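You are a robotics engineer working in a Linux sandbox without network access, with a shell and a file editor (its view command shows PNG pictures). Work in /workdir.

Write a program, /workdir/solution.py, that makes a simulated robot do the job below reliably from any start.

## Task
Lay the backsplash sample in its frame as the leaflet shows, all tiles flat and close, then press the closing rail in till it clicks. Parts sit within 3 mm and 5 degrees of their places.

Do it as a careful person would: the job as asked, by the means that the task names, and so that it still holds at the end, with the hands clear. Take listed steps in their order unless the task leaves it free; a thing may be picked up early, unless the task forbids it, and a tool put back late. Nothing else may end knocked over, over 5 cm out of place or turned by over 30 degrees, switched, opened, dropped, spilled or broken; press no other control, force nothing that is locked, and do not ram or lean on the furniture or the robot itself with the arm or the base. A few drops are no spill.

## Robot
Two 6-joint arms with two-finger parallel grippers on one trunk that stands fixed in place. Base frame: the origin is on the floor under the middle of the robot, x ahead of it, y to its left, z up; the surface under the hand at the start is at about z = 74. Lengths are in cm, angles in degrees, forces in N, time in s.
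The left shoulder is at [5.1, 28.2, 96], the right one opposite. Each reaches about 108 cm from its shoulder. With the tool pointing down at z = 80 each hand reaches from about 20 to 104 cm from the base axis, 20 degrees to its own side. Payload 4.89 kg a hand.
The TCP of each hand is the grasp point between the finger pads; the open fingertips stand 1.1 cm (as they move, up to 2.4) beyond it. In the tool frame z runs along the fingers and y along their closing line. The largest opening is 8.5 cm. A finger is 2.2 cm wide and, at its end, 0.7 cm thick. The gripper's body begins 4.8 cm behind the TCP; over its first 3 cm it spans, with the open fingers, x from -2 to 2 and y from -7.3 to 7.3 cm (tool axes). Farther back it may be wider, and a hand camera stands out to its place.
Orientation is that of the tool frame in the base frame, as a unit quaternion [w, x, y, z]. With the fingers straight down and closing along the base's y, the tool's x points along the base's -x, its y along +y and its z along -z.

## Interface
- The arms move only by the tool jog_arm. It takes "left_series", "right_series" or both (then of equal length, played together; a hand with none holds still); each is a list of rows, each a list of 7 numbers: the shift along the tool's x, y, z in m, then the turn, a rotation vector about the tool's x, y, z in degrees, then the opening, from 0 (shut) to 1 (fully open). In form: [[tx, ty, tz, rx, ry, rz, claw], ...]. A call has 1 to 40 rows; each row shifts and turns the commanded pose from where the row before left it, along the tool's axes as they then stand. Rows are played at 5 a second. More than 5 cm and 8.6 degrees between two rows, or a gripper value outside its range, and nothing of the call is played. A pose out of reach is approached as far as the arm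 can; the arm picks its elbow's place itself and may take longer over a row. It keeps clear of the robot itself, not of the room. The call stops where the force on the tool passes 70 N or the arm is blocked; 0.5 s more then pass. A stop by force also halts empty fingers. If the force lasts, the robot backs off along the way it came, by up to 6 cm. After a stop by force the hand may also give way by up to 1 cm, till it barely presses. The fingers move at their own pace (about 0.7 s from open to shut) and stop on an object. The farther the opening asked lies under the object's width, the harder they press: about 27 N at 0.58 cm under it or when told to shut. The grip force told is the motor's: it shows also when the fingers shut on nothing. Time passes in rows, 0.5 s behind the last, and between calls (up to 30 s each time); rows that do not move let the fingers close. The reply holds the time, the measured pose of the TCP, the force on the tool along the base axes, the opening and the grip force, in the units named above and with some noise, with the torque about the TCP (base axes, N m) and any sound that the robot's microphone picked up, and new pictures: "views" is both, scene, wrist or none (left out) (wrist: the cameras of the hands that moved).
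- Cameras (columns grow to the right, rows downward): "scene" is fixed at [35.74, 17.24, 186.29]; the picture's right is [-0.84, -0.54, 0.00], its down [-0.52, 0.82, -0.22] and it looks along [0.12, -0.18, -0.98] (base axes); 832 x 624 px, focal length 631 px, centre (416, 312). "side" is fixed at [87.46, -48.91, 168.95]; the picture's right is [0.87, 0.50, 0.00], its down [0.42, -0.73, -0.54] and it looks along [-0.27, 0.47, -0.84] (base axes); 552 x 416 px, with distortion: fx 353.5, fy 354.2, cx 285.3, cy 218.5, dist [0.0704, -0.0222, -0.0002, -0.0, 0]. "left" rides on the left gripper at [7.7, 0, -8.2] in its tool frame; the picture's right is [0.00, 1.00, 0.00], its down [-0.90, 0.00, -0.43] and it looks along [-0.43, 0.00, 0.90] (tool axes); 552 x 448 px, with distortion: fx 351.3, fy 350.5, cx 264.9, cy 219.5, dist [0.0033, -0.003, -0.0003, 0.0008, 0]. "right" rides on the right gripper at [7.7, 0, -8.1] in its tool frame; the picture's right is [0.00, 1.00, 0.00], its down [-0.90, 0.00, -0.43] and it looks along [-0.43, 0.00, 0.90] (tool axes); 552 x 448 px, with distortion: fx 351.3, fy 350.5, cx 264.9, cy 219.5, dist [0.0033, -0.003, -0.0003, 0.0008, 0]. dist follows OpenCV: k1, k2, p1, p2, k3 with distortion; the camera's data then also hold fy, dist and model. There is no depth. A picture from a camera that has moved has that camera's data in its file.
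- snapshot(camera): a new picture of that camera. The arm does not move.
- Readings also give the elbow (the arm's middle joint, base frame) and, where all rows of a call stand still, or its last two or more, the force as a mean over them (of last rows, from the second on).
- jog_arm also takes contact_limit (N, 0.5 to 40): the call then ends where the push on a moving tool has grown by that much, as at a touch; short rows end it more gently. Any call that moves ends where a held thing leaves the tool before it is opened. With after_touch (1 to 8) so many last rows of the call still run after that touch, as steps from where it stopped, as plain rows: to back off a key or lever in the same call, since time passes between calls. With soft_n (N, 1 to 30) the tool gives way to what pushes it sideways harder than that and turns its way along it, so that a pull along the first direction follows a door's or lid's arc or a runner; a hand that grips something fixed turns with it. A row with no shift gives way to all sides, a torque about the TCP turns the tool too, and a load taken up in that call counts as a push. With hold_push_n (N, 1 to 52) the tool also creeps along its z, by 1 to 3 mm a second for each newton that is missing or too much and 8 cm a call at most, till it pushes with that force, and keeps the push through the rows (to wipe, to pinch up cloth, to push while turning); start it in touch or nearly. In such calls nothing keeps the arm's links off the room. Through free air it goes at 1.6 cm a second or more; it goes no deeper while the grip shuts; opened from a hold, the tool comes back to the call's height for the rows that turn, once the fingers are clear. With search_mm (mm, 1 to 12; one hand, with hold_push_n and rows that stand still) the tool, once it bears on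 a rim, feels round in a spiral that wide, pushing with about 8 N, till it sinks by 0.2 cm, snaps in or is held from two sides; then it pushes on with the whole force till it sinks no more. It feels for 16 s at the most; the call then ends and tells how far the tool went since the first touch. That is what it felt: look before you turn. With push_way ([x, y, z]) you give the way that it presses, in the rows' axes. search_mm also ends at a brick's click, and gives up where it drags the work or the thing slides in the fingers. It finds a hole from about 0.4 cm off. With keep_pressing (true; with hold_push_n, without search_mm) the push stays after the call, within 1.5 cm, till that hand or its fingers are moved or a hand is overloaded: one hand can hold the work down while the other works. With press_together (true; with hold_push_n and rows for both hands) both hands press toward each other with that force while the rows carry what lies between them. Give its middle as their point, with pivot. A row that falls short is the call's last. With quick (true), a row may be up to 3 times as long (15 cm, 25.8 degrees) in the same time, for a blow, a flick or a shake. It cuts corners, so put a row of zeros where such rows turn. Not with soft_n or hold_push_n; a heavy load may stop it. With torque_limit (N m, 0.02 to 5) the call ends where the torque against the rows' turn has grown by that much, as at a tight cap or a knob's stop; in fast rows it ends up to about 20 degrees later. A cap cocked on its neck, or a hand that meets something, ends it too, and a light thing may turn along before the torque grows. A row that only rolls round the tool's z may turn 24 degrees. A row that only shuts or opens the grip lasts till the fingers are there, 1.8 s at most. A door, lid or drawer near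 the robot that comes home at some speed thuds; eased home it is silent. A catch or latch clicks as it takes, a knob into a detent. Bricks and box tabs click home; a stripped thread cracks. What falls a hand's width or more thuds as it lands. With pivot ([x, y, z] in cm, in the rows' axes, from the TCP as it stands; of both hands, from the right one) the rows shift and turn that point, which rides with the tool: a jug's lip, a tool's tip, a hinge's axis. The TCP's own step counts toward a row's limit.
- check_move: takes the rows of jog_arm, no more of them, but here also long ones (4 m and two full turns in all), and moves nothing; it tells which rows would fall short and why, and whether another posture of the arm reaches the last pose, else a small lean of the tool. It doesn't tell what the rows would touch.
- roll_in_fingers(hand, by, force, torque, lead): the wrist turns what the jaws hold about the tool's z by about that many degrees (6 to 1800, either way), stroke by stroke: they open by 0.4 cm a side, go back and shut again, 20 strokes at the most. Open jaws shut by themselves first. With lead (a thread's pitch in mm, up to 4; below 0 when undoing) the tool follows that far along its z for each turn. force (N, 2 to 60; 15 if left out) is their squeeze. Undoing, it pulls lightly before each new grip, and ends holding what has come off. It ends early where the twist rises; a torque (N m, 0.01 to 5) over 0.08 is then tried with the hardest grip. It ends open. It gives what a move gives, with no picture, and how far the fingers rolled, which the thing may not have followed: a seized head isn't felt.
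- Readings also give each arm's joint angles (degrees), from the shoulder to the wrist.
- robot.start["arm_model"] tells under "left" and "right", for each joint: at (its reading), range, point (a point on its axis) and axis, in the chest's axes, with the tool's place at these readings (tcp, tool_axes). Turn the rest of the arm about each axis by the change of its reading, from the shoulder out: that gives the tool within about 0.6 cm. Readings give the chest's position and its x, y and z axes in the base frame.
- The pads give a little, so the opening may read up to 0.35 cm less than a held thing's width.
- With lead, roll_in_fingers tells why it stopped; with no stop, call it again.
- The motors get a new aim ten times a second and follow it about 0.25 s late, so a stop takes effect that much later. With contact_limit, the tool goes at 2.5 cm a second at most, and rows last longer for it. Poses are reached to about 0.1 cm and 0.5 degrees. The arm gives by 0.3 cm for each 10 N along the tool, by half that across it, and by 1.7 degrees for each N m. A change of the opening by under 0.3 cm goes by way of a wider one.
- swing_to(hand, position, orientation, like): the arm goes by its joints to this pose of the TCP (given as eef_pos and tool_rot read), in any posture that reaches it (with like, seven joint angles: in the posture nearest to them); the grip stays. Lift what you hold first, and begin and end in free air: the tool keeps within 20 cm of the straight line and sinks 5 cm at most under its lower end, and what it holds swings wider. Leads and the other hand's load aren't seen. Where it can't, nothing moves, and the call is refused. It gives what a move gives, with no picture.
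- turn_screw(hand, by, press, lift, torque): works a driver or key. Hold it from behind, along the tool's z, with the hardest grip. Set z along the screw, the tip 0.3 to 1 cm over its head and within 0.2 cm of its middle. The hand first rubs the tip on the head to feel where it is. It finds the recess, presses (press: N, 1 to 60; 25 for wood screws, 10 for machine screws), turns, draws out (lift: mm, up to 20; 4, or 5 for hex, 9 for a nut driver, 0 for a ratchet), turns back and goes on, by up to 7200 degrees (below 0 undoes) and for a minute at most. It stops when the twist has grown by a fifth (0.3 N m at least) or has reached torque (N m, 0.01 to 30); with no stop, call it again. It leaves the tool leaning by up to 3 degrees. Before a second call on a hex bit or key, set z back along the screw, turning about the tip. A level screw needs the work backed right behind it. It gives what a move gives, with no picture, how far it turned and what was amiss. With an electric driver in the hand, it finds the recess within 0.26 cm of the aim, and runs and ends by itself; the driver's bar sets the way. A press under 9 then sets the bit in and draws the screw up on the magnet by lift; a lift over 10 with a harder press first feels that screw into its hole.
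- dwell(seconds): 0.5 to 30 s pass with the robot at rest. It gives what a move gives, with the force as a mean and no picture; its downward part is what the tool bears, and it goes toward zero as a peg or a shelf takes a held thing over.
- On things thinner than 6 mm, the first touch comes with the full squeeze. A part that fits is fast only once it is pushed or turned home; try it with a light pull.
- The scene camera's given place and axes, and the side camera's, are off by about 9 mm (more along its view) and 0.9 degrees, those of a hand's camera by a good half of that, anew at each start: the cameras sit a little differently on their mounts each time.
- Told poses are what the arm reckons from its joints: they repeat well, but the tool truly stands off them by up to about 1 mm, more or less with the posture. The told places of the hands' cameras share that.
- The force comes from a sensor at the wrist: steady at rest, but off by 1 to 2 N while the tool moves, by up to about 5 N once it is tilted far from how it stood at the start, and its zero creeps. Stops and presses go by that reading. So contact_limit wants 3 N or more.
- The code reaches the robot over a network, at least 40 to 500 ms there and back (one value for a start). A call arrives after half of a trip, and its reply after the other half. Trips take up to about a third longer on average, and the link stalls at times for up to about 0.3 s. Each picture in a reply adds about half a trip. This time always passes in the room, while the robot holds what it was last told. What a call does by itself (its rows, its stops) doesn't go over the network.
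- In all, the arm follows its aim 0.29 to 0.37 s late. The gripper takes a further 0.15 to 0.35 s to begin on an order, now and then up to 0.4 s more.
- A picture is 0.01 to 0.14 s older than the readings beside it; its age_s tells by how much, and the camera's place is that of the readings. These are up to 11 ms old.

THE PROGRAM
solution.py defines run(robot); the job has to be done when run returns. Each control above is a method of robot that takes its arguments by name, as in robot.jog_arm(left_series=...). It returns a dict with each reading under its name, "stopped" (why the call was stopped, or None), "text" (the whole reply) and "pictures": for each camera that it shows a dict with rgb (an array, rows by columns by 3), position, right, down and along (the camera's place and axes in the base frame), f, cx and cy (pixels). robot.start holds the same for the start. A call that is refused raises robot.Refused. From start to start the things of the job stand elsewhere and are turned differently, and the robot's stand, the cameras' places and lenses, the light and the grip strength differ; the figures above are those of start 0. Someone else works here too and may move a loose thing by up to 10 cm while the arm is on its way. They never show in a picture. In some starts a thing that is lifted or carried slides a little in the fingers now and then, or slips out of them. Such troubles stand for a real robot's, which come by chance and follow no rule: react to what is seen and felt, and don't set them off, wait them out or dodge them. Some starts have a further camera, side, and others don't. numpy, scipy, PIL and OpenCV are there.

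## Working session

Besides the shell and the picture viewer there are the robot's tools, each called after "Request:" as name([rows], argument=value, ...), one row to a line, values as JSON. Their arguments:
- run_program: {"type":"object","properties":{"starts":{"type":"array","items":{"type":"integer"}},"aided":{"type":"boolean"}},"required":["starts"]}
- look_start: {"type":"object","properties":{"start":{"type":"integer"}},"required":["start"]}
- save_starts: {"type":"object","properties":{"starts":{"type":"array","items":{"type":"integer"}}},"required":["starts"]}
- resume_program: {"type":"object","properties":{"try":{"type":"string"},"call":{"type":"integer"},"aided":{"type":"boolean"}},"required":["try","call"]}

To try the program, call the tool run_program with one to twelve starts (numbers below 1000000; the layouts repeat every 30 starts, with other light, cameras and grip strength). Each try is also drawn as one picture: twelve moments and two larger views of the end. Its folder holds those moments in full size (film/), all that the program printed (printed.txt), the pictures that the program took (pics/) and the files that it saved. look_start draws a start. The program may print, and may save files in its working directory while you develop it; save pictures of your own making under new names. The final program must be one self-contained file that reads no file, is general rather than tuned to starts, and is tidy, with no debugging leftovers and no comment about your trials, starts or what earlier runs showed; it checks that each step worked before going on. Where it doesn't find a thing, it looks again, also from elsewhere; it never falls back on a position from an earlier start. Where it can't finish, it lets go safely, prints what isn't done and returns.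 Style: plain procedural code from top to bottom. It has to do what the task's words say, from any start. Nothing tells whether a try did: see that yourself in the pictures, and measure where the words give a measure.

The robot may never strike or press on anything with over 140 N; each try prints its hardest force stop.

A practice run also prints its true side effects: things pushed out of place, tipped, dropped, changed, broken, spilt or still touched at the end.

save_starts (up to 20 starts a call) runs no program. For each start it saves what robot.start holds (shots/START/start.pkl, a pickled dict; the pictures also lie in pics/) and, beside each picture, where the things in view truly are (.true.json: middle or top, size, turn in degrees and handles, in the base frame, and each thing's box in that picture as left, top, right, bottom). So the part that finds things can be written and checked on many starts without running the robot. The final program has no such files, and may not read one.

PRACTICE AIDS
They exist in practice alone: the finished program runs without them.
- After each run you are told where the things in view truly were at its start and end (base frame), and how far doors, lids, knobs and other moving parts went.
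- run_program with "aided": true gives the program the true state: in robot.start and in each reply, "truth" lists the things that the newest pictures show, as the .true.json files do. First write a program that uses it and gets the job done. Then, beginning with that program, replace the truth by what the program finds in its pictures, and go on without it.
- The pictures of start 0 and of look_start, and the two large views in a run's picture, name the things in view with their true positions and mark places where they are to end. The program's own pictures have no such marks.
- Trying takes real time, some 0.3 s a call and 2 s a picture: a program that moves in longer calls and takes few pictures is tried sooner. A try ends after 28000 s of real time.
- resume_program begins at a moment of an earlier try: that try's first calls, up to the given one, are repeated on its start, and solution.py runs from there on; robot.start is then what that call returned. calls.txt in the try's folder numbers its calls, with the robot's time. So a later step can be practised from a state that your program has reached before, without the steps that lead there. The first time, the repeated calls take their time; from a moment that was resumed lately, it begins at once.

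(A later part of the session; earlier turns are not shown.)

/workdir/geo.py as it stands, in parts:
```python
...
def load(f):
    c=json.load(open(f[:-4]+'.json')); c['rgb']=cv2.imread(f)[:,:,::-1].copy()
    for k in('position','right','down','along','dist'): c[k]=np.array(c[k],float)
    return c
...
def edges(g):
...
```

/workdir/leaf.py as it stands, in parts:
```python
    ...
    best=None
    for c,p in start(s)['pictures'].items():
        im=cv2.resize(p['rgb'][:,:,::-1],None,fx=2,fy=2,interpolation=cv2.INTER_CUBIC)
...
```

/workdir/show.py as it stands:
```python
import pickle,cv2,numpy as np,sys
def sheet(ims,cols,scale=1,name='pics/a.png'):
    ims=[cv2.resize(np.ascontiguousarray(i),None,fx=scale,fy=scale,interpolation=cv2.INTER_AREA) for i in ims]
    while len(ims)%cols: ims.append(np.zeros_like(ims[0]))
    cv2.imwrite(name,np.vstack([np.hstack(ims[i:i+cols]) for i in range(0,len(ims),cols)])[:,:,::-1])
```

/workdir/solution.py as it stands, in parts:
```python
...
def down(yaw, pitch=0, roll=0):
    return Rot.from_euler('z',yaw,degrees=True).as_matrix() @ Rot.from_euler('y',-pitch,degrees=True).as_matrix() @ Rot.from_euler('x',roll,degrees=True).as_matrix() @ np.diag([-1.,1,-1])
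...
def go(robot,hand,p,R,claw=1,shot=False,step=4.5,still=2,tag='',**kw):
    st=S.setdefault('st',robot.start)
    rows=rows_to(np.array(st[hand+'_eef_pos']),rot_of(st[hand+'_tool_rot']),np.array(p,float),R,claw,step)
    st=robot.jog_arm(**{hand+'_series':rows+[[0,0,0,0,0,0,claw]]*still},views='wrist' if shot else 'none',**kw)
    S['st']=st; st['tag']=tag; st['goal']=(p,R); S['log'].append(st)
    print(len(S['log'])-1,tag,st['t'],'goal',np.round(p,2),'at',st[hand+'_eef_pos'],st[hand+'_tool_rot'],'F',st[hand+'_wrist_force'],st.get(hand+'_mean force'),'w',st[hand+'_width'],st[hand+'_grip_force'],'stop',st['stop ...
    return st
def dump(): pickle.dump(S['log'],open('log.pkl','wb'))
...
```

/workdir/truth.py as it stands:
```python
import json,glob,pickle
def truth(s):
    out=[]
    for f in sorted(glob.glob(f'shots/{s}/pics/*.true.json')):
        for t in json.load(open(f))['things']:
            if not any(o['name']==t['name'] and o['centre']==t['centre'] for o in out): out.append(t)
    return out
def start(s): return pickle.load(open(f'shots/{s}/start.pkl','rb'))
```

```bash
cd /workdir; mkdir -p src
cat > src/a_geometry.py <<'E'
"""Lay the backsplash sample in its frame and press the closing rail in.

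Lengths are in cm, angles in degrees, forces in N. A pose is a 4x4 matrix. The frame's own axes are u (to the
right as the leaflet draws it) and v (toward the label). A part's own origin is the middle of its underside.
"""
import cv2
import numpy as np
from scipy import ndimage
from scipy.spatial.transform import Rotation

HANDS = ("left", "right")
TABLE = 74.0

# The frame: board, header and two side walls, each a box given by its low and its high corner.
FLOOR, WALL_TOP, FIELD, WALL_END = 1.38, 2.7, 10.08, -10.04
FRAME = np.array([[(-12, -12.9, 0), (12, 12.9, FLOOR)],
                  [(-12, FIELD, FLOOR), (12, 12.9, WALL_TOP)],
                  [(-12, WALL_END, FLOOR), (-FIELD, FIELD, WALL_TOP)],
                  [(FIELD, WALL_END, FLOOR), (12, FIELD, WALL_TOP)]])

SIZE = {"stone": (10, 5, 1.2), "square": (5, 5, 1.2), "black": (13, 1.6, 1.2), "copper": (13, 1.6, 1.2),
        "amber": (7, 1.6, 1.2), "slate": (7, 1.6, 1.2), "pearl": (7, 1.6, 1.2),
        "rail": (24, 2.8, 1.6), "holder": (11, 5, 1.6)}

# Weights on log red, green and blue that make a part stand out brighter than the blue table and its shadows.
LIGHT, WARM, DARK = (1.2, 0, -0.2), (0.8, 0, -0.7), (-1.0, 0, 0)
TINT = {"stone": LIGHT, "square": LIGHT, "holder": LIGHT, "slate": LIGHT, "pearl": LIGHT,
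        "amber": WARM, "copper": WARM, "rail": WARM, "black": DARK}


# ---------------------------------------------------------------- poses

def make_pose(position=(0, 0, 0), turn=(0, 0, 0)):
    pose = np.eye(4)
    pose[:3, :3] = Rotation.from_rotvec(turn, degrees=True).as_matrix()
    pose[:3, 3] = position
    return pose


def flat_pose(x, y, z, yaw):
    return make_pose((x, y, z), (0, 0, yaw))


def moved(pose, step):
    """The pose after a shift (step[:3]) and a turn (step[3:]) along its own axes."""
    return pose @ make_pose(step[:3], step[3:])


def shifted(pose, shift):
    """The pose after a shift along the base axes."""
    return make_pose(shift) @ pose


def step_between(a, b):
    local = np.linalg.inv(a) @ b
    return np.r_[local[:3, 3], Rotation.from_matrix(local[:3, :3]).as_rotvec(degrees=True)]


def apply(pose, points):
    return np.asarray(points, float) @ pose[:3, :3].T + pose[:3, 3]


def yaw_of(pose):
    return np.degrees(np.arctan2(-pose[0, 1], pose[1, 1]))


def wrap(angle, period=360):
    return (angle + period / 2) % period - period / 2


def tool_down(position, yaw, lean=0):
    """Fingers down. At yaw 0 the camera is on the robot's side; lean swings the fingertips away from it."""
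    return flat_pose(*position, yaw) @ make_pose(turn=(0, 180 - lean, 0))


def tip_depth(opening):
    """How far the fingertips stand beyond the TCP."""
    return np.interp(opening, (0, 2.5, 3.85, 5.1, 5.9, 7.25, 8.5), (2.38, 2.37, 2.24, 2.04, 1.87, 1.52, 1.08))


def body_of(kind):
    length, width, height = SIZE[kind]
    return np.array([[(-length / 2, -width / 2, 0), (length / 2, width / 2, height)]])


def corners(box):
    return np.array([(x, y, z) for x in box[:, 0] for y in box[:, 1] for z in box[:, 2]])


def distance_to(points, pose, box):
    """Level distance from points to a box's footprint; below zero inside it."""
    local = apply(np.linalg.inv(pose), points)[..., :2]
    out = np.maximum(box[0, :2] - local, local - box[1, :2])
    return np.linalg.norm(np.maximum(out, 0), axis=-1) + np.minimum(out.max(-1), 0)


E
cat > src/b_vision.py <<'E'
# ---------------------------------------------------------------- pictures

def tool_pose(reading, hand):
    w, x, y, z = reading[hand + "_tool_rot"]
    return make_pose(reading[hand + "_eef_pos"], Rotation.from_quat((x, y, z, w)).as_rotvec(degrees=True))


def told_mount(reading, hand):
    picture = reading["pictures"][hand]
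    axes = Rotation.from_matrix(np.array([picture[k] for k in ("right", "down", "along")]).T)
    return np.linalg.inv(tool_pose(reading, hand)) @ make_pose(picture["position"], axes.as_rotvec(degrees=True))


def make_view(reading, hand, mounts):
    """A hand camera's picture with all that is needed to measure in it. mounts is shared and refined later."""
    picture = reading["pictures"][hand]
    log = np.log(cv2.GaussianBlur(np.asarray(picture["rgb"], np.float32), (0, 0), 0.7) + 12)
    return {"hand": hand, "mounts": mounts, "tool": tool_pose(reading, hand), "opening": reading[hand + "_width"],
            "log": log, "focal": (picture["f"], picture.get("fy", picture["f"])),
            "centre": (picture["cx"], picture["cy"]), "dist": picture.get("dist", np.zeros(5))}


def camera_of(view):
    return view["tool"] @ view["mounts"][view["hand"]]


def project(view, points, camera=None):
    camera = camera_of(view) if camera is None else camera
    local = (points - camera[:3, 3]) @ camera[:3, :3]
    ray = np.clip(local[..., :2] / np.maximum(local[..., 2:], 0.5), -2, 2)
    a, b = ray[..., 0], ray[..., 1]
    k1, k2, p1, p2, k3 = view["dist"]
    r = a * a + b * b
    gain = 1 + r * (k1 + r * (k2 + r * k3))
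    bent = np.stack([a * gain + 2 * p1 * a * b + p2 * (r + 2 * a * a),
                     b * gain + 2 * p2 * a * b + p1 * (r + 2 * b * b)], -1)
    return bent * view["focal"] + view["centre"]


def sample(image, pixels):
    pixels = np.asarray(pixels, np.float32)
    sheet = pixels.reshape(-1, pixels.shape[-2], 2)
    return cv2.remap(image, sheet, None, cv2.INTER_LINEAR).reshape(pixels.shape[:-1] + image.shape[2:])


def unhidden(view, margin=5):
    """1 where the picture shows the scene, 0 on the hand's own fingers and along the border."""
    half, tip = view["opening"] / 2, tip_depth(view["opening"])
    mask = np.zeros(view["log"].shape[:2], np.float32)
    mask[4:-4, 4:-4] = 1
    for side in (-1, 1):
        for box in ([(-1.1, half, tip - 3.8), (1.1, half + 0.7, tip)],
                    [(-0.8, half, tip - 3.5), (0.8, half + 1.4, tip - 0.7)],
                    [(-1.4, half, tip - 6.0), (1.4, half + 2.0, tip - 3.5)],
                    [(-1.4, half, tip - 6.5), (1.4, half + 4.5, tip - 4.0)]):
            outline = project(view, apply(view["tool"], corners(np.array(box)) * (1, side, 1)))
            outline = cv2.convexHull(np.round(outline).astype(np.int32))
            cv2.fillConvexPoly(mask, outline, 0)
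            cv2.polylines(mask, [outline], True, 0, 2 * margin)
    return mask


# ---------------------------------------------------------------- fitting boxes to the edges in pictures

def blocked(eye, points, boxes):
    """Which points a box hides from the eye (all in the boxes' axes)."""
    way = points - eye + 1e-9
    hits = (boxes[:, :, None] + np.array([0.02, -0.02])[:, None, None] - eye) / way
    enter, leave = hits.min(1).max(-1), hits.max(1).min(-1)
    return ((enter < leave) & (enter < 1) & (leave > 0)).any(0)


def outline_points(view, boxes, pose, others=(), margin=5, spacing=7):
    """Points on the visible outline of boxes: their place, outward normal in the picture, and edge number."""
    eye = camera_of(view)[:3, 3]
    local_eye = apply(np.linalg.inv(pose), eye)
    points, alongs, outs, numbers = [], [], [], []
    for index, box in enumerate(boxes):
        facing = np.array([local_eye < box[0], local_eye > box[1]])
        for axis in range(3):
            a, b = (axis + 1) % 3, (axis + 2) % 3
            for i, j in ((0, 0), (0, 1), (1, 0), (1, 1)):
                if facing[i, a] == facing[j, b]:
                    continue
                ends = box.copy()
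                ends[:, a], ends[:, b] = box[i, a], box[j, b]
                count = int(np.linalg.norm(np.diff(project(view, apply(pose, ends)), axis=0)) / spacing)
                share = (np.arange(1, count) / max(count, 1))[:, None]
                points += list(ends[0] + share * (ends[1] - ends[0]))
                alongs += [np.eye(3)[axis]] * len(share)
                outs += [np.eye(3)[a] * (2 * i - 1) + np.eye(3)[b] * (2 * j - 1)] * len(share)
                numbers += [12 * index + 4 * axis + 2 * i + j] * len(share)
    if not points:
        return np.zeros((0, 3)), np.zeros((0, 2)), np.zeros(0, int)
    points, numbers = np.array(points), np.array(numbers)
    world = apply(pose, points)
    pixels = project(view, world)
    along = project(view, apply(pose, points + 0.01 * np.array(alongs))) - pixels
    out = project(view, apply(pose, points + 0.01 * np.array(outs))) - pixels
    normals = along[:, ::-1] * (1, -1) / (np.linalg.norm(along, axis=1, keepdims=True) + 1e-12)
    normals *= np.sign((normals * out).sum(1, keepdims=True))
    seen = (sample(unhidden(view, margin), pixels) > 0.99) & ~blocked(local_eye, points, boxes)
    for other_boxes, other_pose in others:
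        into = np.linalg.inv(other_pose)
        seen &= ~blocked(apply(into, eye), apply(into, world), other_boxes)
    return points[seen], normals[seen], numbers[seen]


def edge_profiles(view, pixels, normals, reach, tint):
    """Edge strength from -reach to reach px along each normal, in steps of half a pixel."""
    across = np.arange(-2 * reach - 2, 2 * reach + 3) / 2
    spots = pixels[:, None] + across[:, None] * normals[:, None]
    along = normals[:, None, ::-1] * (1, -1)
    colours = np.mean([sample(view["log"], spots + k * along) for k in range(-3, 4)], 0)
    fall = (colours[:, :-4] - colours[:, 4:]) / 2
    strength = np.linalg.norm(fall, axis=2) / 1.5 if tint is None else np.maximum(fall @ tint, 0)
    return strength * sample(unhidden(view, 1), spots[:, 2:-2])


def nearest_edges(profiles, reach):
    """The offset of the best edge in each profile, and its strength (0 where there is none)."""
    offsets = np.arange(-2 * reach + 1, 2 * reach) / 2
    before, here, after = profiles[:, :-2], profiles[:, 1:-1], profiles[:, 2:]
    peaks = here * ((here >= before) & (here > after) & (here > 0.02))
    best = np.arange(len(here)), np.argmax(peaks * np.exp(-(offsets / reach) ** 2), 1)
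    bend = np.minimum(before[best] - 2 * here[best] + after[best], -1e-6)
    return offsets[best[1]] + np.clip((before[best] - after[best]) / bend / 4, -0.25, 0.25), peaks[best]


def search_pose(views, boxes, pose, steps, others=(), tint=None, margin=5):
    """Of the poses that the given steps lead to, the one whose outline lies on the most edges."""
    score = np.zeros(len(steps))
    for view in views:
        points, normals, _ = outline_points(view, boxes, pose, others, margin, spacing=10)
        if not len(points):
            continue
        pixels = project(view, apply(pose, points))
        rates = [((project(view, apply(moved(pose, 0.01 * e), points)) - pixels) * normals).sum(1) * 100
                 for e in np.eye(6)]
        offsets = steps @ np.array(rates)
        reach = int(np.abs(offsets).max()) + 2
        profiles = edge_profiles(view, pixels, normals, reach, tint)
        profiles = ndimage.gaussian_filter1d(profiles / (profiles + 0.08), 2, axis=1)
        score += profiles[np.arange(len(points)), np.round(2 * (offsets + reach)).astype(int)].sum(1)
    return moved(pose, steps[np.argmax(score)])


def step_grid(*spans):
    """All steps on a grid; each span is (axis, limit, pitch)."""
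    values = [np.zeros(1)] * 6
    for axis, limit, pitch in spans:
        values[axis] = np.arange(-round(limit / pitch), round(limit / pitch) + 1) * pitch
    return np.stack(np.meshgrid(*values), -1).reshape(-1, 6)


def solve(marks, pose, slack, step, scale):
    """The step of the pose (first six) and of the camera mount (last six) that lays points on their marks."""
    def misfit(x):
        there = moved(pose, x[:6])
        return np.concatenate([((project(view, apply(there, points), moved(camera_of(view), x[6:])) - found)
                                * normals).sum(1) for view, points, found, normals, _ in marks])

    free = np.flatnonzero(slack)
    weight = np.concatenate([mark[4] for mark in marks])
    step = step.copy()
    for _ in range(4):
        error = misfit(step)
        rates = np.array([(misfit(step + 1e-3 * np.eye(12)[k]) - error) * 1e3 for k in free])
        weighted = rates * weight / (1 + (error / scale) ** 2)
        prior = 1 / slack[free] ** 2
        step[free] -= np.linalg.solve(weighted @ rates.T + np.diag(prior), weighted @ error + prior * step[free])
    return step, misfit(step)


def fit_pose(views, boxes, pose, slack, reaches=(5, 3, 2, 2), others=(), tint=None, margin=5):
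    """Refine a pose on the pictures' edges. slack tells how far each of its six axes may be off; with six more
    values the camera's mount is refined too. Returns the pose and, for each edge, how much of it was found."""
    slack = np.r_[slack, np.zeros(12 - len(slack))]
    step, support = np.zeros(12), {}
    for reach in reaches:
        now = moved(pose, step[:6])
        marks, numbers = [], []
        for view in views:
            points, normals, number = outline_points(view, boxes, now, others, margin)
            if len(points):
                pixels = project(view, apply(now, points))
                offsets, strength = nearest_edges(edge_profiles(view, pixels, normals, reach + 1, tint), reach + 1)
                marks.append((view, points, pixels + offsets[:, None] * normals, normals, strength / (strength + 0.06)))
                numbers.append(number)
        if not marks:
            return pose, {}
        step, error = solve(marks, pose, slack, step, max(0.6, reach / 4))
        if slack[6:].any():
            mounts, hand = views[0]["mounts"], views[0]["hand"]
            mounts[hand], step[6:] = moved(mounts[hand], step[6:]), 0
        good = (np.abs(error) < 1.3) & (np.concatenate([mark[4] for mark in marks]) > 0.3)
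        numbers = np.concatenate(numbers)
        support = {k: (good[numbers == k].sum(), (numbers == k).sum()) for k in np.unique(numbers)}
    return moved(pose, step[:6]), support


def share_found(support, edges=None):
    counts = np.array([(0, 0)] + [count for edge, count in support.items() if edges is None or edge in edges])
    return counts[:, 0].sum() / max(counts[:, 1].sum(), 4)


# ---------------------------------------------------------------- finding things on the table

def table_grid(low, high, pitch):
    return np.stack(np.meshgrid(np.arange(low[0], high[0], pitch), np.arange(low[1], high[1], pitch),
                                indexing="ij"), -1)


def from_above(view, grid, z, margin=5):
    """The picture laid onto the level plane at height z, and how much each cell of it can be trusted."""
    points = np.concatenate([grid, np.full(grid.shape[:2] + (1,), z)], -1)
    pixels = project(view, points)
    ray = camera_of(view)[:3, 3] - points
    sharpness = (ray[..., 2] / (ray ** 2).sum(-1) * 46) ** 2 * (ray[..., 2] > 0.5 * np.linalg.norm(ray, axis=-1))
    return sample(view["log"], pixels), ((sample(unhidden(view, margin), pixels) > 0.99) * sharpness).astype("f")


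def frame_guesses(views, grid):
    """Likely poses of the frame: where its U of brown walls matches best, in each quarter turn."""
    pitch = grid[1, 0, 0] - grid[0, 0, 0]
    total, trust = 0, 1e-3
    for view in views:
        colours, weight = from_above(view, grid, TABLE + WALL_TOP, 25)
        total, trust = total + weight * np.clip(colours[..., 0] - colours[..., 1], -0.2, 0.35), trust + weight
    redness = total / trust
    seen = (trust > 0.01).astype("f")
    around = cv2.GaussianBlur(redness * seen, (0, 0), 3 / pitch) / (cv2.GaussianBlur(seen, (0, 0), 3 / pitch) + 1e-3)
    redness = (np.clip(redness - around, -0.12, 0.12) * seen).astype("f")
    patch = table_grid((-20, -20), (20.01, 20.01), pitch)
    patch = np.concatenate([patch, np.zeros(patch.shape[:2] + (1,))], -1)
    found = []
    for yaw in range(0, 360, 4):
        gap = np.min([distance_to(patch, flat_pose(0, 0, 0, yaw), box) for box in FRAME[1:]], 0)
        wall, beside = gap < 0.1, (gap > 0.6) & (gap < 2.5)
        match = cv2.filter2D(redness, -1, (wall / wall.sum() - beside / beside.sum()).astype("f"),
                             borderType=cv2.BORDER_CONSTANT)
        found.append((match.max(), yaw, grid[np.unravel_index(match.argmax(), match.shape)]))
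    guesses = []
    for match, yaw, place in sorted(found, key=lambda item: -item[0]):
        if all(abs(wrap(yaw - yaw_of(pose))) > 45 for pose in guesses):
            guesses.append(flat_pose(*place, TABLE, yaw))
    return guesses[:4]


def fit_frame_roughly(view, pose, others=()):
    """The frame in one picture from a camera whose mount may still be off."""
    pose = search_pose([view], FRAME, pose, step_grid((0, 2.5, 0.15), (1, 2.5, 0.15), (5, 4, 1)), others, margin=25)
    return fit_pose([view], FRAME, pose, (1, 1, 1, 0.3, 0.3, 2), (10, 7, 5, 3, 2), others, margin=25)


def calibrate(views, pose):
    """Refine a hand camera's mount from pictures of the frame taken with the hand turned different ways."""
    marks = []
    points = np.vstack([corners(box) for box in FRAME[:2]])
    for view in views:
        seen, support = fit_frame_roughly(view, pose)
        for normal in np.eye(2):
            marks.append((view, points, project(view, apply(seen, points)), np.tile(normal, (len(points), 1)),
                          np.full(len(points), share_found(support) ** 4)))
    slack = np.array([2, 2, 0, 0, 0, 3, 0.6, 0.6, 0.6, 0.4, 0.4, 0.4])
    step, _ = solve(marks, pose, slack, np.zeros(12), 10)
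    mounts, hand = views[0]["mounts"], views[0]["hand"]
    mounts[hand] = moved(mounts[hand], step[6:])
    return fit_pose(views, FRAME, moved(pose, step[:6]), slack, (8, 5, 4, 3, 2, 2), margin=8)


def edge_maps(views, grid, heights):
    """For each picture: the colour gradients at a part's foot and at its top, their trust, and the way to the eye."""
    pitch = grid[1, 0, 0] - grid[0, 0, 0]
    maps = []
    for view in views:
        (foot, weight), (top, top_weight) = (from_above(view, grid, z) for z in heights)
        weight = cv2.erode(np.minimum(weight, top_weight), np.ones((5, 5)))
        slopes = [np.stack(np.gradient(cv2.GaussianBlur(colours, (0, 0), 0.18 / pitch), pitch, axis=(0, 1)), -1)
                  for colours in (foot, top)]
        maps.append((slopes[0], slopes[1], weight, (camera_of(view)[:2, 3] - grid).astype("f")))
    return maps


def outline_guesses(views, grid, kinds, foot=TABLE, count=12):
    """For each kind, the places where four edges of its size and contrast close a rectangle: (score, pose)."""
    pitch = grid[1, 0, 0] - grid[0, 0, 0]
    maps = edge_maps(views, grid, (foot, foot + SIZE[kinds[0]][2]))
    trust = sum(weight for _, _, weight, _ in maps) + 0.02
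    tints = sorted({TINT[kind] for kind in kinds})
    maps = [[np.einsum("xyck,tc->xytk", slope, np.float32(tints)) * (weight / trust)[..., None, None]
             for slope in (low, high)] + [eye] for low, high, weight, eye in maps]
    side = int(np.hypot(*grid.shape[:2])) + 2
    best = {kind: np.zeros(grid.shape[:2] + (2,), "f") for kind in kinds}
    for yaw in range(0, 180, 3):
        turn = cv2.getRotationMatrix2D(((grid.shape[1] - 1) / 2, (grid.shape[0] - 1) / 2), -yaw, 1)
        turn[:, 2] += (side - grid.shape[1]) / 2, (side - grid.shape[0]) / 2
        falls = []
        for angle in np.radians(yaw + np.array([0, 90, 180, 270])):
            normal = np.float32([np.cos(angle), np.sin(angle)])
            slope = sum(np.where((eye @ normal > 0)[..., None, None], low, high) for low, high, eye in maps)
            fall = -(slope[..., 0] * normal[0] + slope[..., 1] * normal[1])
            falls.append(cv2.warpAffine(np.tanh(fall / 0.7), turn, (side, side)).reshape(side, side, -1))
        for kind in kinds:
            length, width = np.array(SIZE[kind][:2]) / pitch
            sides = []
            for k, fall in enumerate(falls):
                span, away = (width, length / 2) if k % 2 == 0 else (length, width / 2)
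                box = (int(span * 0.85) | 1, 1)[::1 if k % 2 == 0 else -1]
                shift = np.float32([(1, 0, away * (0, 1, 0, -1)[k]), (0, 1, away * (1, 0, -1, 0)[k])])
                line = cv2.blur(fall[..., tints.index(TINT[kind])], box)
                sides.append(cv2.warpAffine(line, shift, (side, side), flags=cv2.INTER_LINEAR | cv2.WARP_INVERSE_MAP))
            score = cv2.warpAffine(0.6 * np.mean(sides, 0) + 0.4 * np.min(sides, 0), turn, grid.shape[1::-1],
                                   flags=cv2.INTER_LINEAR | cv2.WARP_INVERSE_MAP)
            better = score > best[kind][..., 0]
            best[kind][better] = np.stack([score[better], np.full(better.sum(), yaw)], -1)
    guesses = {}
    for kind, table in best.items():
        peaks = (table[..., 0] == ndimage.maximum_filter(table[..., 0], int(2.5 / pitch))) & (table[..., 0] > 0.2)
        order = np.argsort(-table[peaks][:, 0])[:count]
        guesses[kind] = [(score, flat_pose(*place, foot, yaw))
                         for (score, yaw), place in zip(table[peaks][order], grid[peaks][order])]
    return guesses


E
cat > build.sh <<'E'
#!/bin/bash
cat src/[a-y]_*.py > main.py
if [ "$1" = final ]; then cp main.py solution.py; else cat main.py dev_tail.py > solution.py; fi
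E
chmod +x build.sh; touch dev_tail.py; ./build.sh
cat > t1.py <<'E'
import pickle,sys,time,glob
from main import *
from show import sheet
import truth
np.set_printoptions(precision=2,suppress=True,linewidth=200)
def loadrun(d):
    T,log=pickle.load(open(d+'/log.pkl','rb'))
    mounts={h:told_mount([l for l in log if h in l['pictures']][0],h) for h in HANDS}
    V=lambda tag,h:[make_view(l,h,mounts) for l in log if l['tag']==tag and h in l['pictures']]
    return T,log,mounts,V
if __name__=='__main__':
  for d in sys.argv[1:]:
    T,log,mounts,V=loadrun(d); f=[t for t in T if t['name']=='sample frame'][0]; t0=time.time()
    for h in HANDS:
        m0=mounts[h].copy()
        sv=V('survey',h); G=frame_guesses(sv,table_grid((25,-55),(105,60),.5))
        cv=V('frame',h)
        sc=[share_found(fit_frame_roughly(cv[0],g)[1]) for g in G]
        p,sup=calibrate(cv,G[0])
        print(d,h,f['centre'][:2],f['yaw'],'guess',G[0][:2,3],yaw_of(G[0]).round(),np.round(sc,2),'fit',p[:2,3],yaw_of(p).round(2),'sup %.2f'%share_found(sup),step_between(m0,mounts[h]),'%.1f'%(time.time()-t0))
    pickle.dump(mounts,open(d+'/mounts.pkl','wb'))
E
python3 t1.py runs/007_*
```

```text
runs/007_start0 left [67.3, -0.2] 89.0 guess [67.5  1. ] 88.0 [0.94 0.48 0.58 0.5 ] fit [67.29 -0.13] 89.42 sup 0.85 [-0.16 -0.49 -0.41  0.17 -0.24 -0.66] 1.8
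runs/007_start0 right [67.3, -0.2] 89.0 guess [67.5 -1. ] 88.0 [0.95 0.35 0.55 0.42] fit [67.29 -0.23] 89.42 sup 0.89 [-0.09 -0.28 -0.65 -0.41  0.08  0.05] 3.2
runs/007_start1 left [66.8, -4.2] 8.0 guess [66.5 -4. ] 8.0 [0.98 0.   0.43 0.83] fit [66.83 -4.3 ] 7.86 sup 0.90 [ 0.3   0.09  0.38 -0.37 -0.35  0.4 ] 1.4
runs/007_start1 right [66.8, -4.2] 8.0 guess [66.5 -4. ] 8.0 [0.98 0.84 0.45 0.37] fit [66.77 -4.28] 8.17 sup 0.88 [-0.14  0.15 -0.11  0.29 -0.66  0.19] 3.0
runs/007_start13 left [69.7, -3.9] -87.0 guess [70. -3.] -88.0 [0.93 0.5  0.75 0.36] fit [69.63 -3.97] -87.65 sup 0.94 [-0.26 -0.07  0.21  0.41 -0.15  0.2 ] 1.6
runs/007_start13 right [69.7, -3.9] -87.0 guess [69. -5.] -88.0 [0.89 0.68 0.48 0.54] fit [69.58 -3.9 ] -87.46 sup 0.90 [ 0.51  0.4  -0.23  0.03 -0.04 -0.26] 3.2
runs/007_start24 left [43.8, 0.4] -22.0 guess [43.  0.] -20.0 [0.81 0.76 0.   0.57] fit [43.83  0.37] -21.69 sup 0.90 [ 0.45  0.48  0.24 -0.52  0.29  0.2 ] 1.1
runs/007_start24 right [43.8, 0.4] -22.0 guess [44.5 -0.5] -20.0 [0.97 0.78 0.51 0.6 ] fit [43.72  0.35] -21.45 sup 0.90 [ 0.48 -0.3  -0.15  0.36  0.18 -0.22] 2.3
runs/007_start28 left [68.0, 3.8] 91.0 guess [67.5  3. ] 92.0 [0.87 0.58 0.69 0.28] fit [67.97  3.68] 90.43 sup 0.84 [ 0.75  0.36 -0.05  0.08 -0.11  0.57] 1.2
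runs/007_start28 right [68.0, 3.8] 91.0 guess [68.   3.5] 92.0 [0.93 0.67 0.58 0.65] fit [67.99  3.81] 91.15 sup 0.89 [ 0.42 -0.22  0.47 -0.18 -0.31  0.09] 2.3
runs/007_start4 left [76.6, 4.9] -94.0 guess [77.   4.5] -4.0 [0.5  0.88 0.58 0.32] fit [76.25  4.36] -9.06 sup 0.42 [ 0.66  0.08  0.12  0.14 -2.6   3.95] 1.1
runs/007_start4 right [76.6, 4.9] -94.0 guess [76.5  5. ] -96.0 [0.81 0.55 0.53 0.57] fit [76.62  4.88] -94.49 sup 0.88 [-0.38 -0.44  0.35 -0.08  0.35 -0.05] 2.2
```

```bash
cd /workdir && ls && cat build.sh && cat src/a_geometry.py
```

```text
build.sh
dev_tail.py
devlib.py
exp.py
geo.py
leaf.py
main.py
pics
runs
shots
show.py
solution.py
src
start0
t1.py
truth.py
x22.npy
#!/bin/bash
cat src/[a-y]_*.py > main.py
if [ "$1" = final ]; then cp main.py solution.py; else cat main.py dev_tail.py > solution.py; fi
"""Lay the backsplash sample in its frame and press the closing rail in.

Lengths are in cm, angles in degrees, forces in N. A pose is a 4x4 matrix. The frame's own axes are u (to the
right as the leaflet draws it) and v (toward the label). A part's own origin is the middle of its underside.
"""
import cv2
import numpy as np
from scipy import ndimage
from scipy.spatial.transform import Rotation

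HANDS = ("left", "right")
TABLE = 74.0

# The frame: board, header and two side walls, each a box given by its low and its high corner.
FLOOR, WALL_TOP, FIELD, WALL_END = 1.38, 2.7, 10.08, -10.04
FRAME = np.array([[(-12, -12.9, 0), (12, 12.9, FLOOR)],
                  [(-12, FIELD, FLOOR), (12, 12.9, WALL_TOP)],
                  [(-12, WALL_END, FLOOR), (-FIELD, FIELD, WALL_TOP)],
                  [(FIELD, WALL_END, FLOOR), (12, FIELD, WALL_TOP)]])

SIZE = {"stone": (10, 5, 1.2), "square": (5, 5, 1.2), "black": (13, 1.6, 1.2), "copper": (13, 1.6, 1.2),
        "amber": (7, 1.6, 1.2), "slate": (7, 1.6, 1.2), "pearl": (7, 1.6, 1.2),
        "rail": (24, 2.8, 1.6), "holder": (11, 5, 1.6)}

# Weights on log red, green and blue that make a part stand out brighter than the blue table and its shadows.
LIGHT, WARM, DARK = (1.2, 0, -0.2), (0.8, 0, -0.7), (-1.0, 0, 0)
TINT = {"stone": LIGHT, "square": LIGHT, "holder": LIGHT, "slate": LIGHT, "pearl": LIGHT,
        "amber": WARM, "copper": WARM, "rail": WARM, "black": DARK}


# ---------------------------------------------------------------- poses

def make_pose(position=(0, 0, 0), turn=(0, 0, 0)):
    pose = np.eye(4)
    pose[:3, :3] = Rotation.from_rotvec(turn, degrees=True).as_matrix()
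    pose[:3, 3] = position
    return pose


def flat_pose(x, y, z, yaw):
    return make_pose((x, y, z), (0, 0, yaw))


def moved(pose, step):
    """The pose after a shift (step[:3]) and a turn (step[3:]) along its own axes."""
    return pose @ make_pose(step[:3], step[3:])


def shifted(pose, shift):
    """The pose after a shift along the base axes."""
    return make_pose(shift) @ pose


def step_between(a, b):
    local = np.linalg.inv(a) @ b
    return np.r_[local[:3, 3], Rotation.from_matrix(local[:3, :3]).as_rotvec(degrees=True)]


def apply(pose, points):
    return np.asarray(points, float) @ pose[:3, :3].T + pose[:3, 3]


def yaw_of(pose):
    return np.degrees(np.arctan2(-pose[0, 1], pose[1, 1]))


def wrap(angle, period=360):
    return (angle + period / 2) % period - period / 2


def tool_down(position, yaw, lean=0):
    """Fingers down. At yaw 0 the camera is on the robot's side; lean swings the fingertips away from it."""
    return flat_pose(*position, yaw) @ make_pose(turn=(0, 180 - lean, 0))


def tip_depth(opening):
    """How far the fingertips stand beyond the TCP."""
    return np.interp(opening, (0, 2.5, 3.85, 5.1, 5.9, 7.25, 8.5), (2.38, 2.37, 2.24, 2.04, 1.87, 1.52, 1.08))


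def body_of(kind):
    length, width, height = SIZE[kind]
    return np.array([[(-length / 2, -width / 2, 0), (length / 2, width / 2, height)]])


def corners(box):
    return np.array([(x, y, z) for x in box[:, 0] for y in box[:, 1] for z in box[:, 2]])


def distance_to(points, pose, box):
    """Level distance from points to a box's footprint; below zero inside it."""
    local = apply(np.linalg.inv(pose), points)[..., :2]
    out = np.maximum(box[0, :2] - local, local - box[1, :2])
    return np.linalg.norm(np.maximum(out, 0), axis=-1) + np.minimum(out.max(-1), 0)
```

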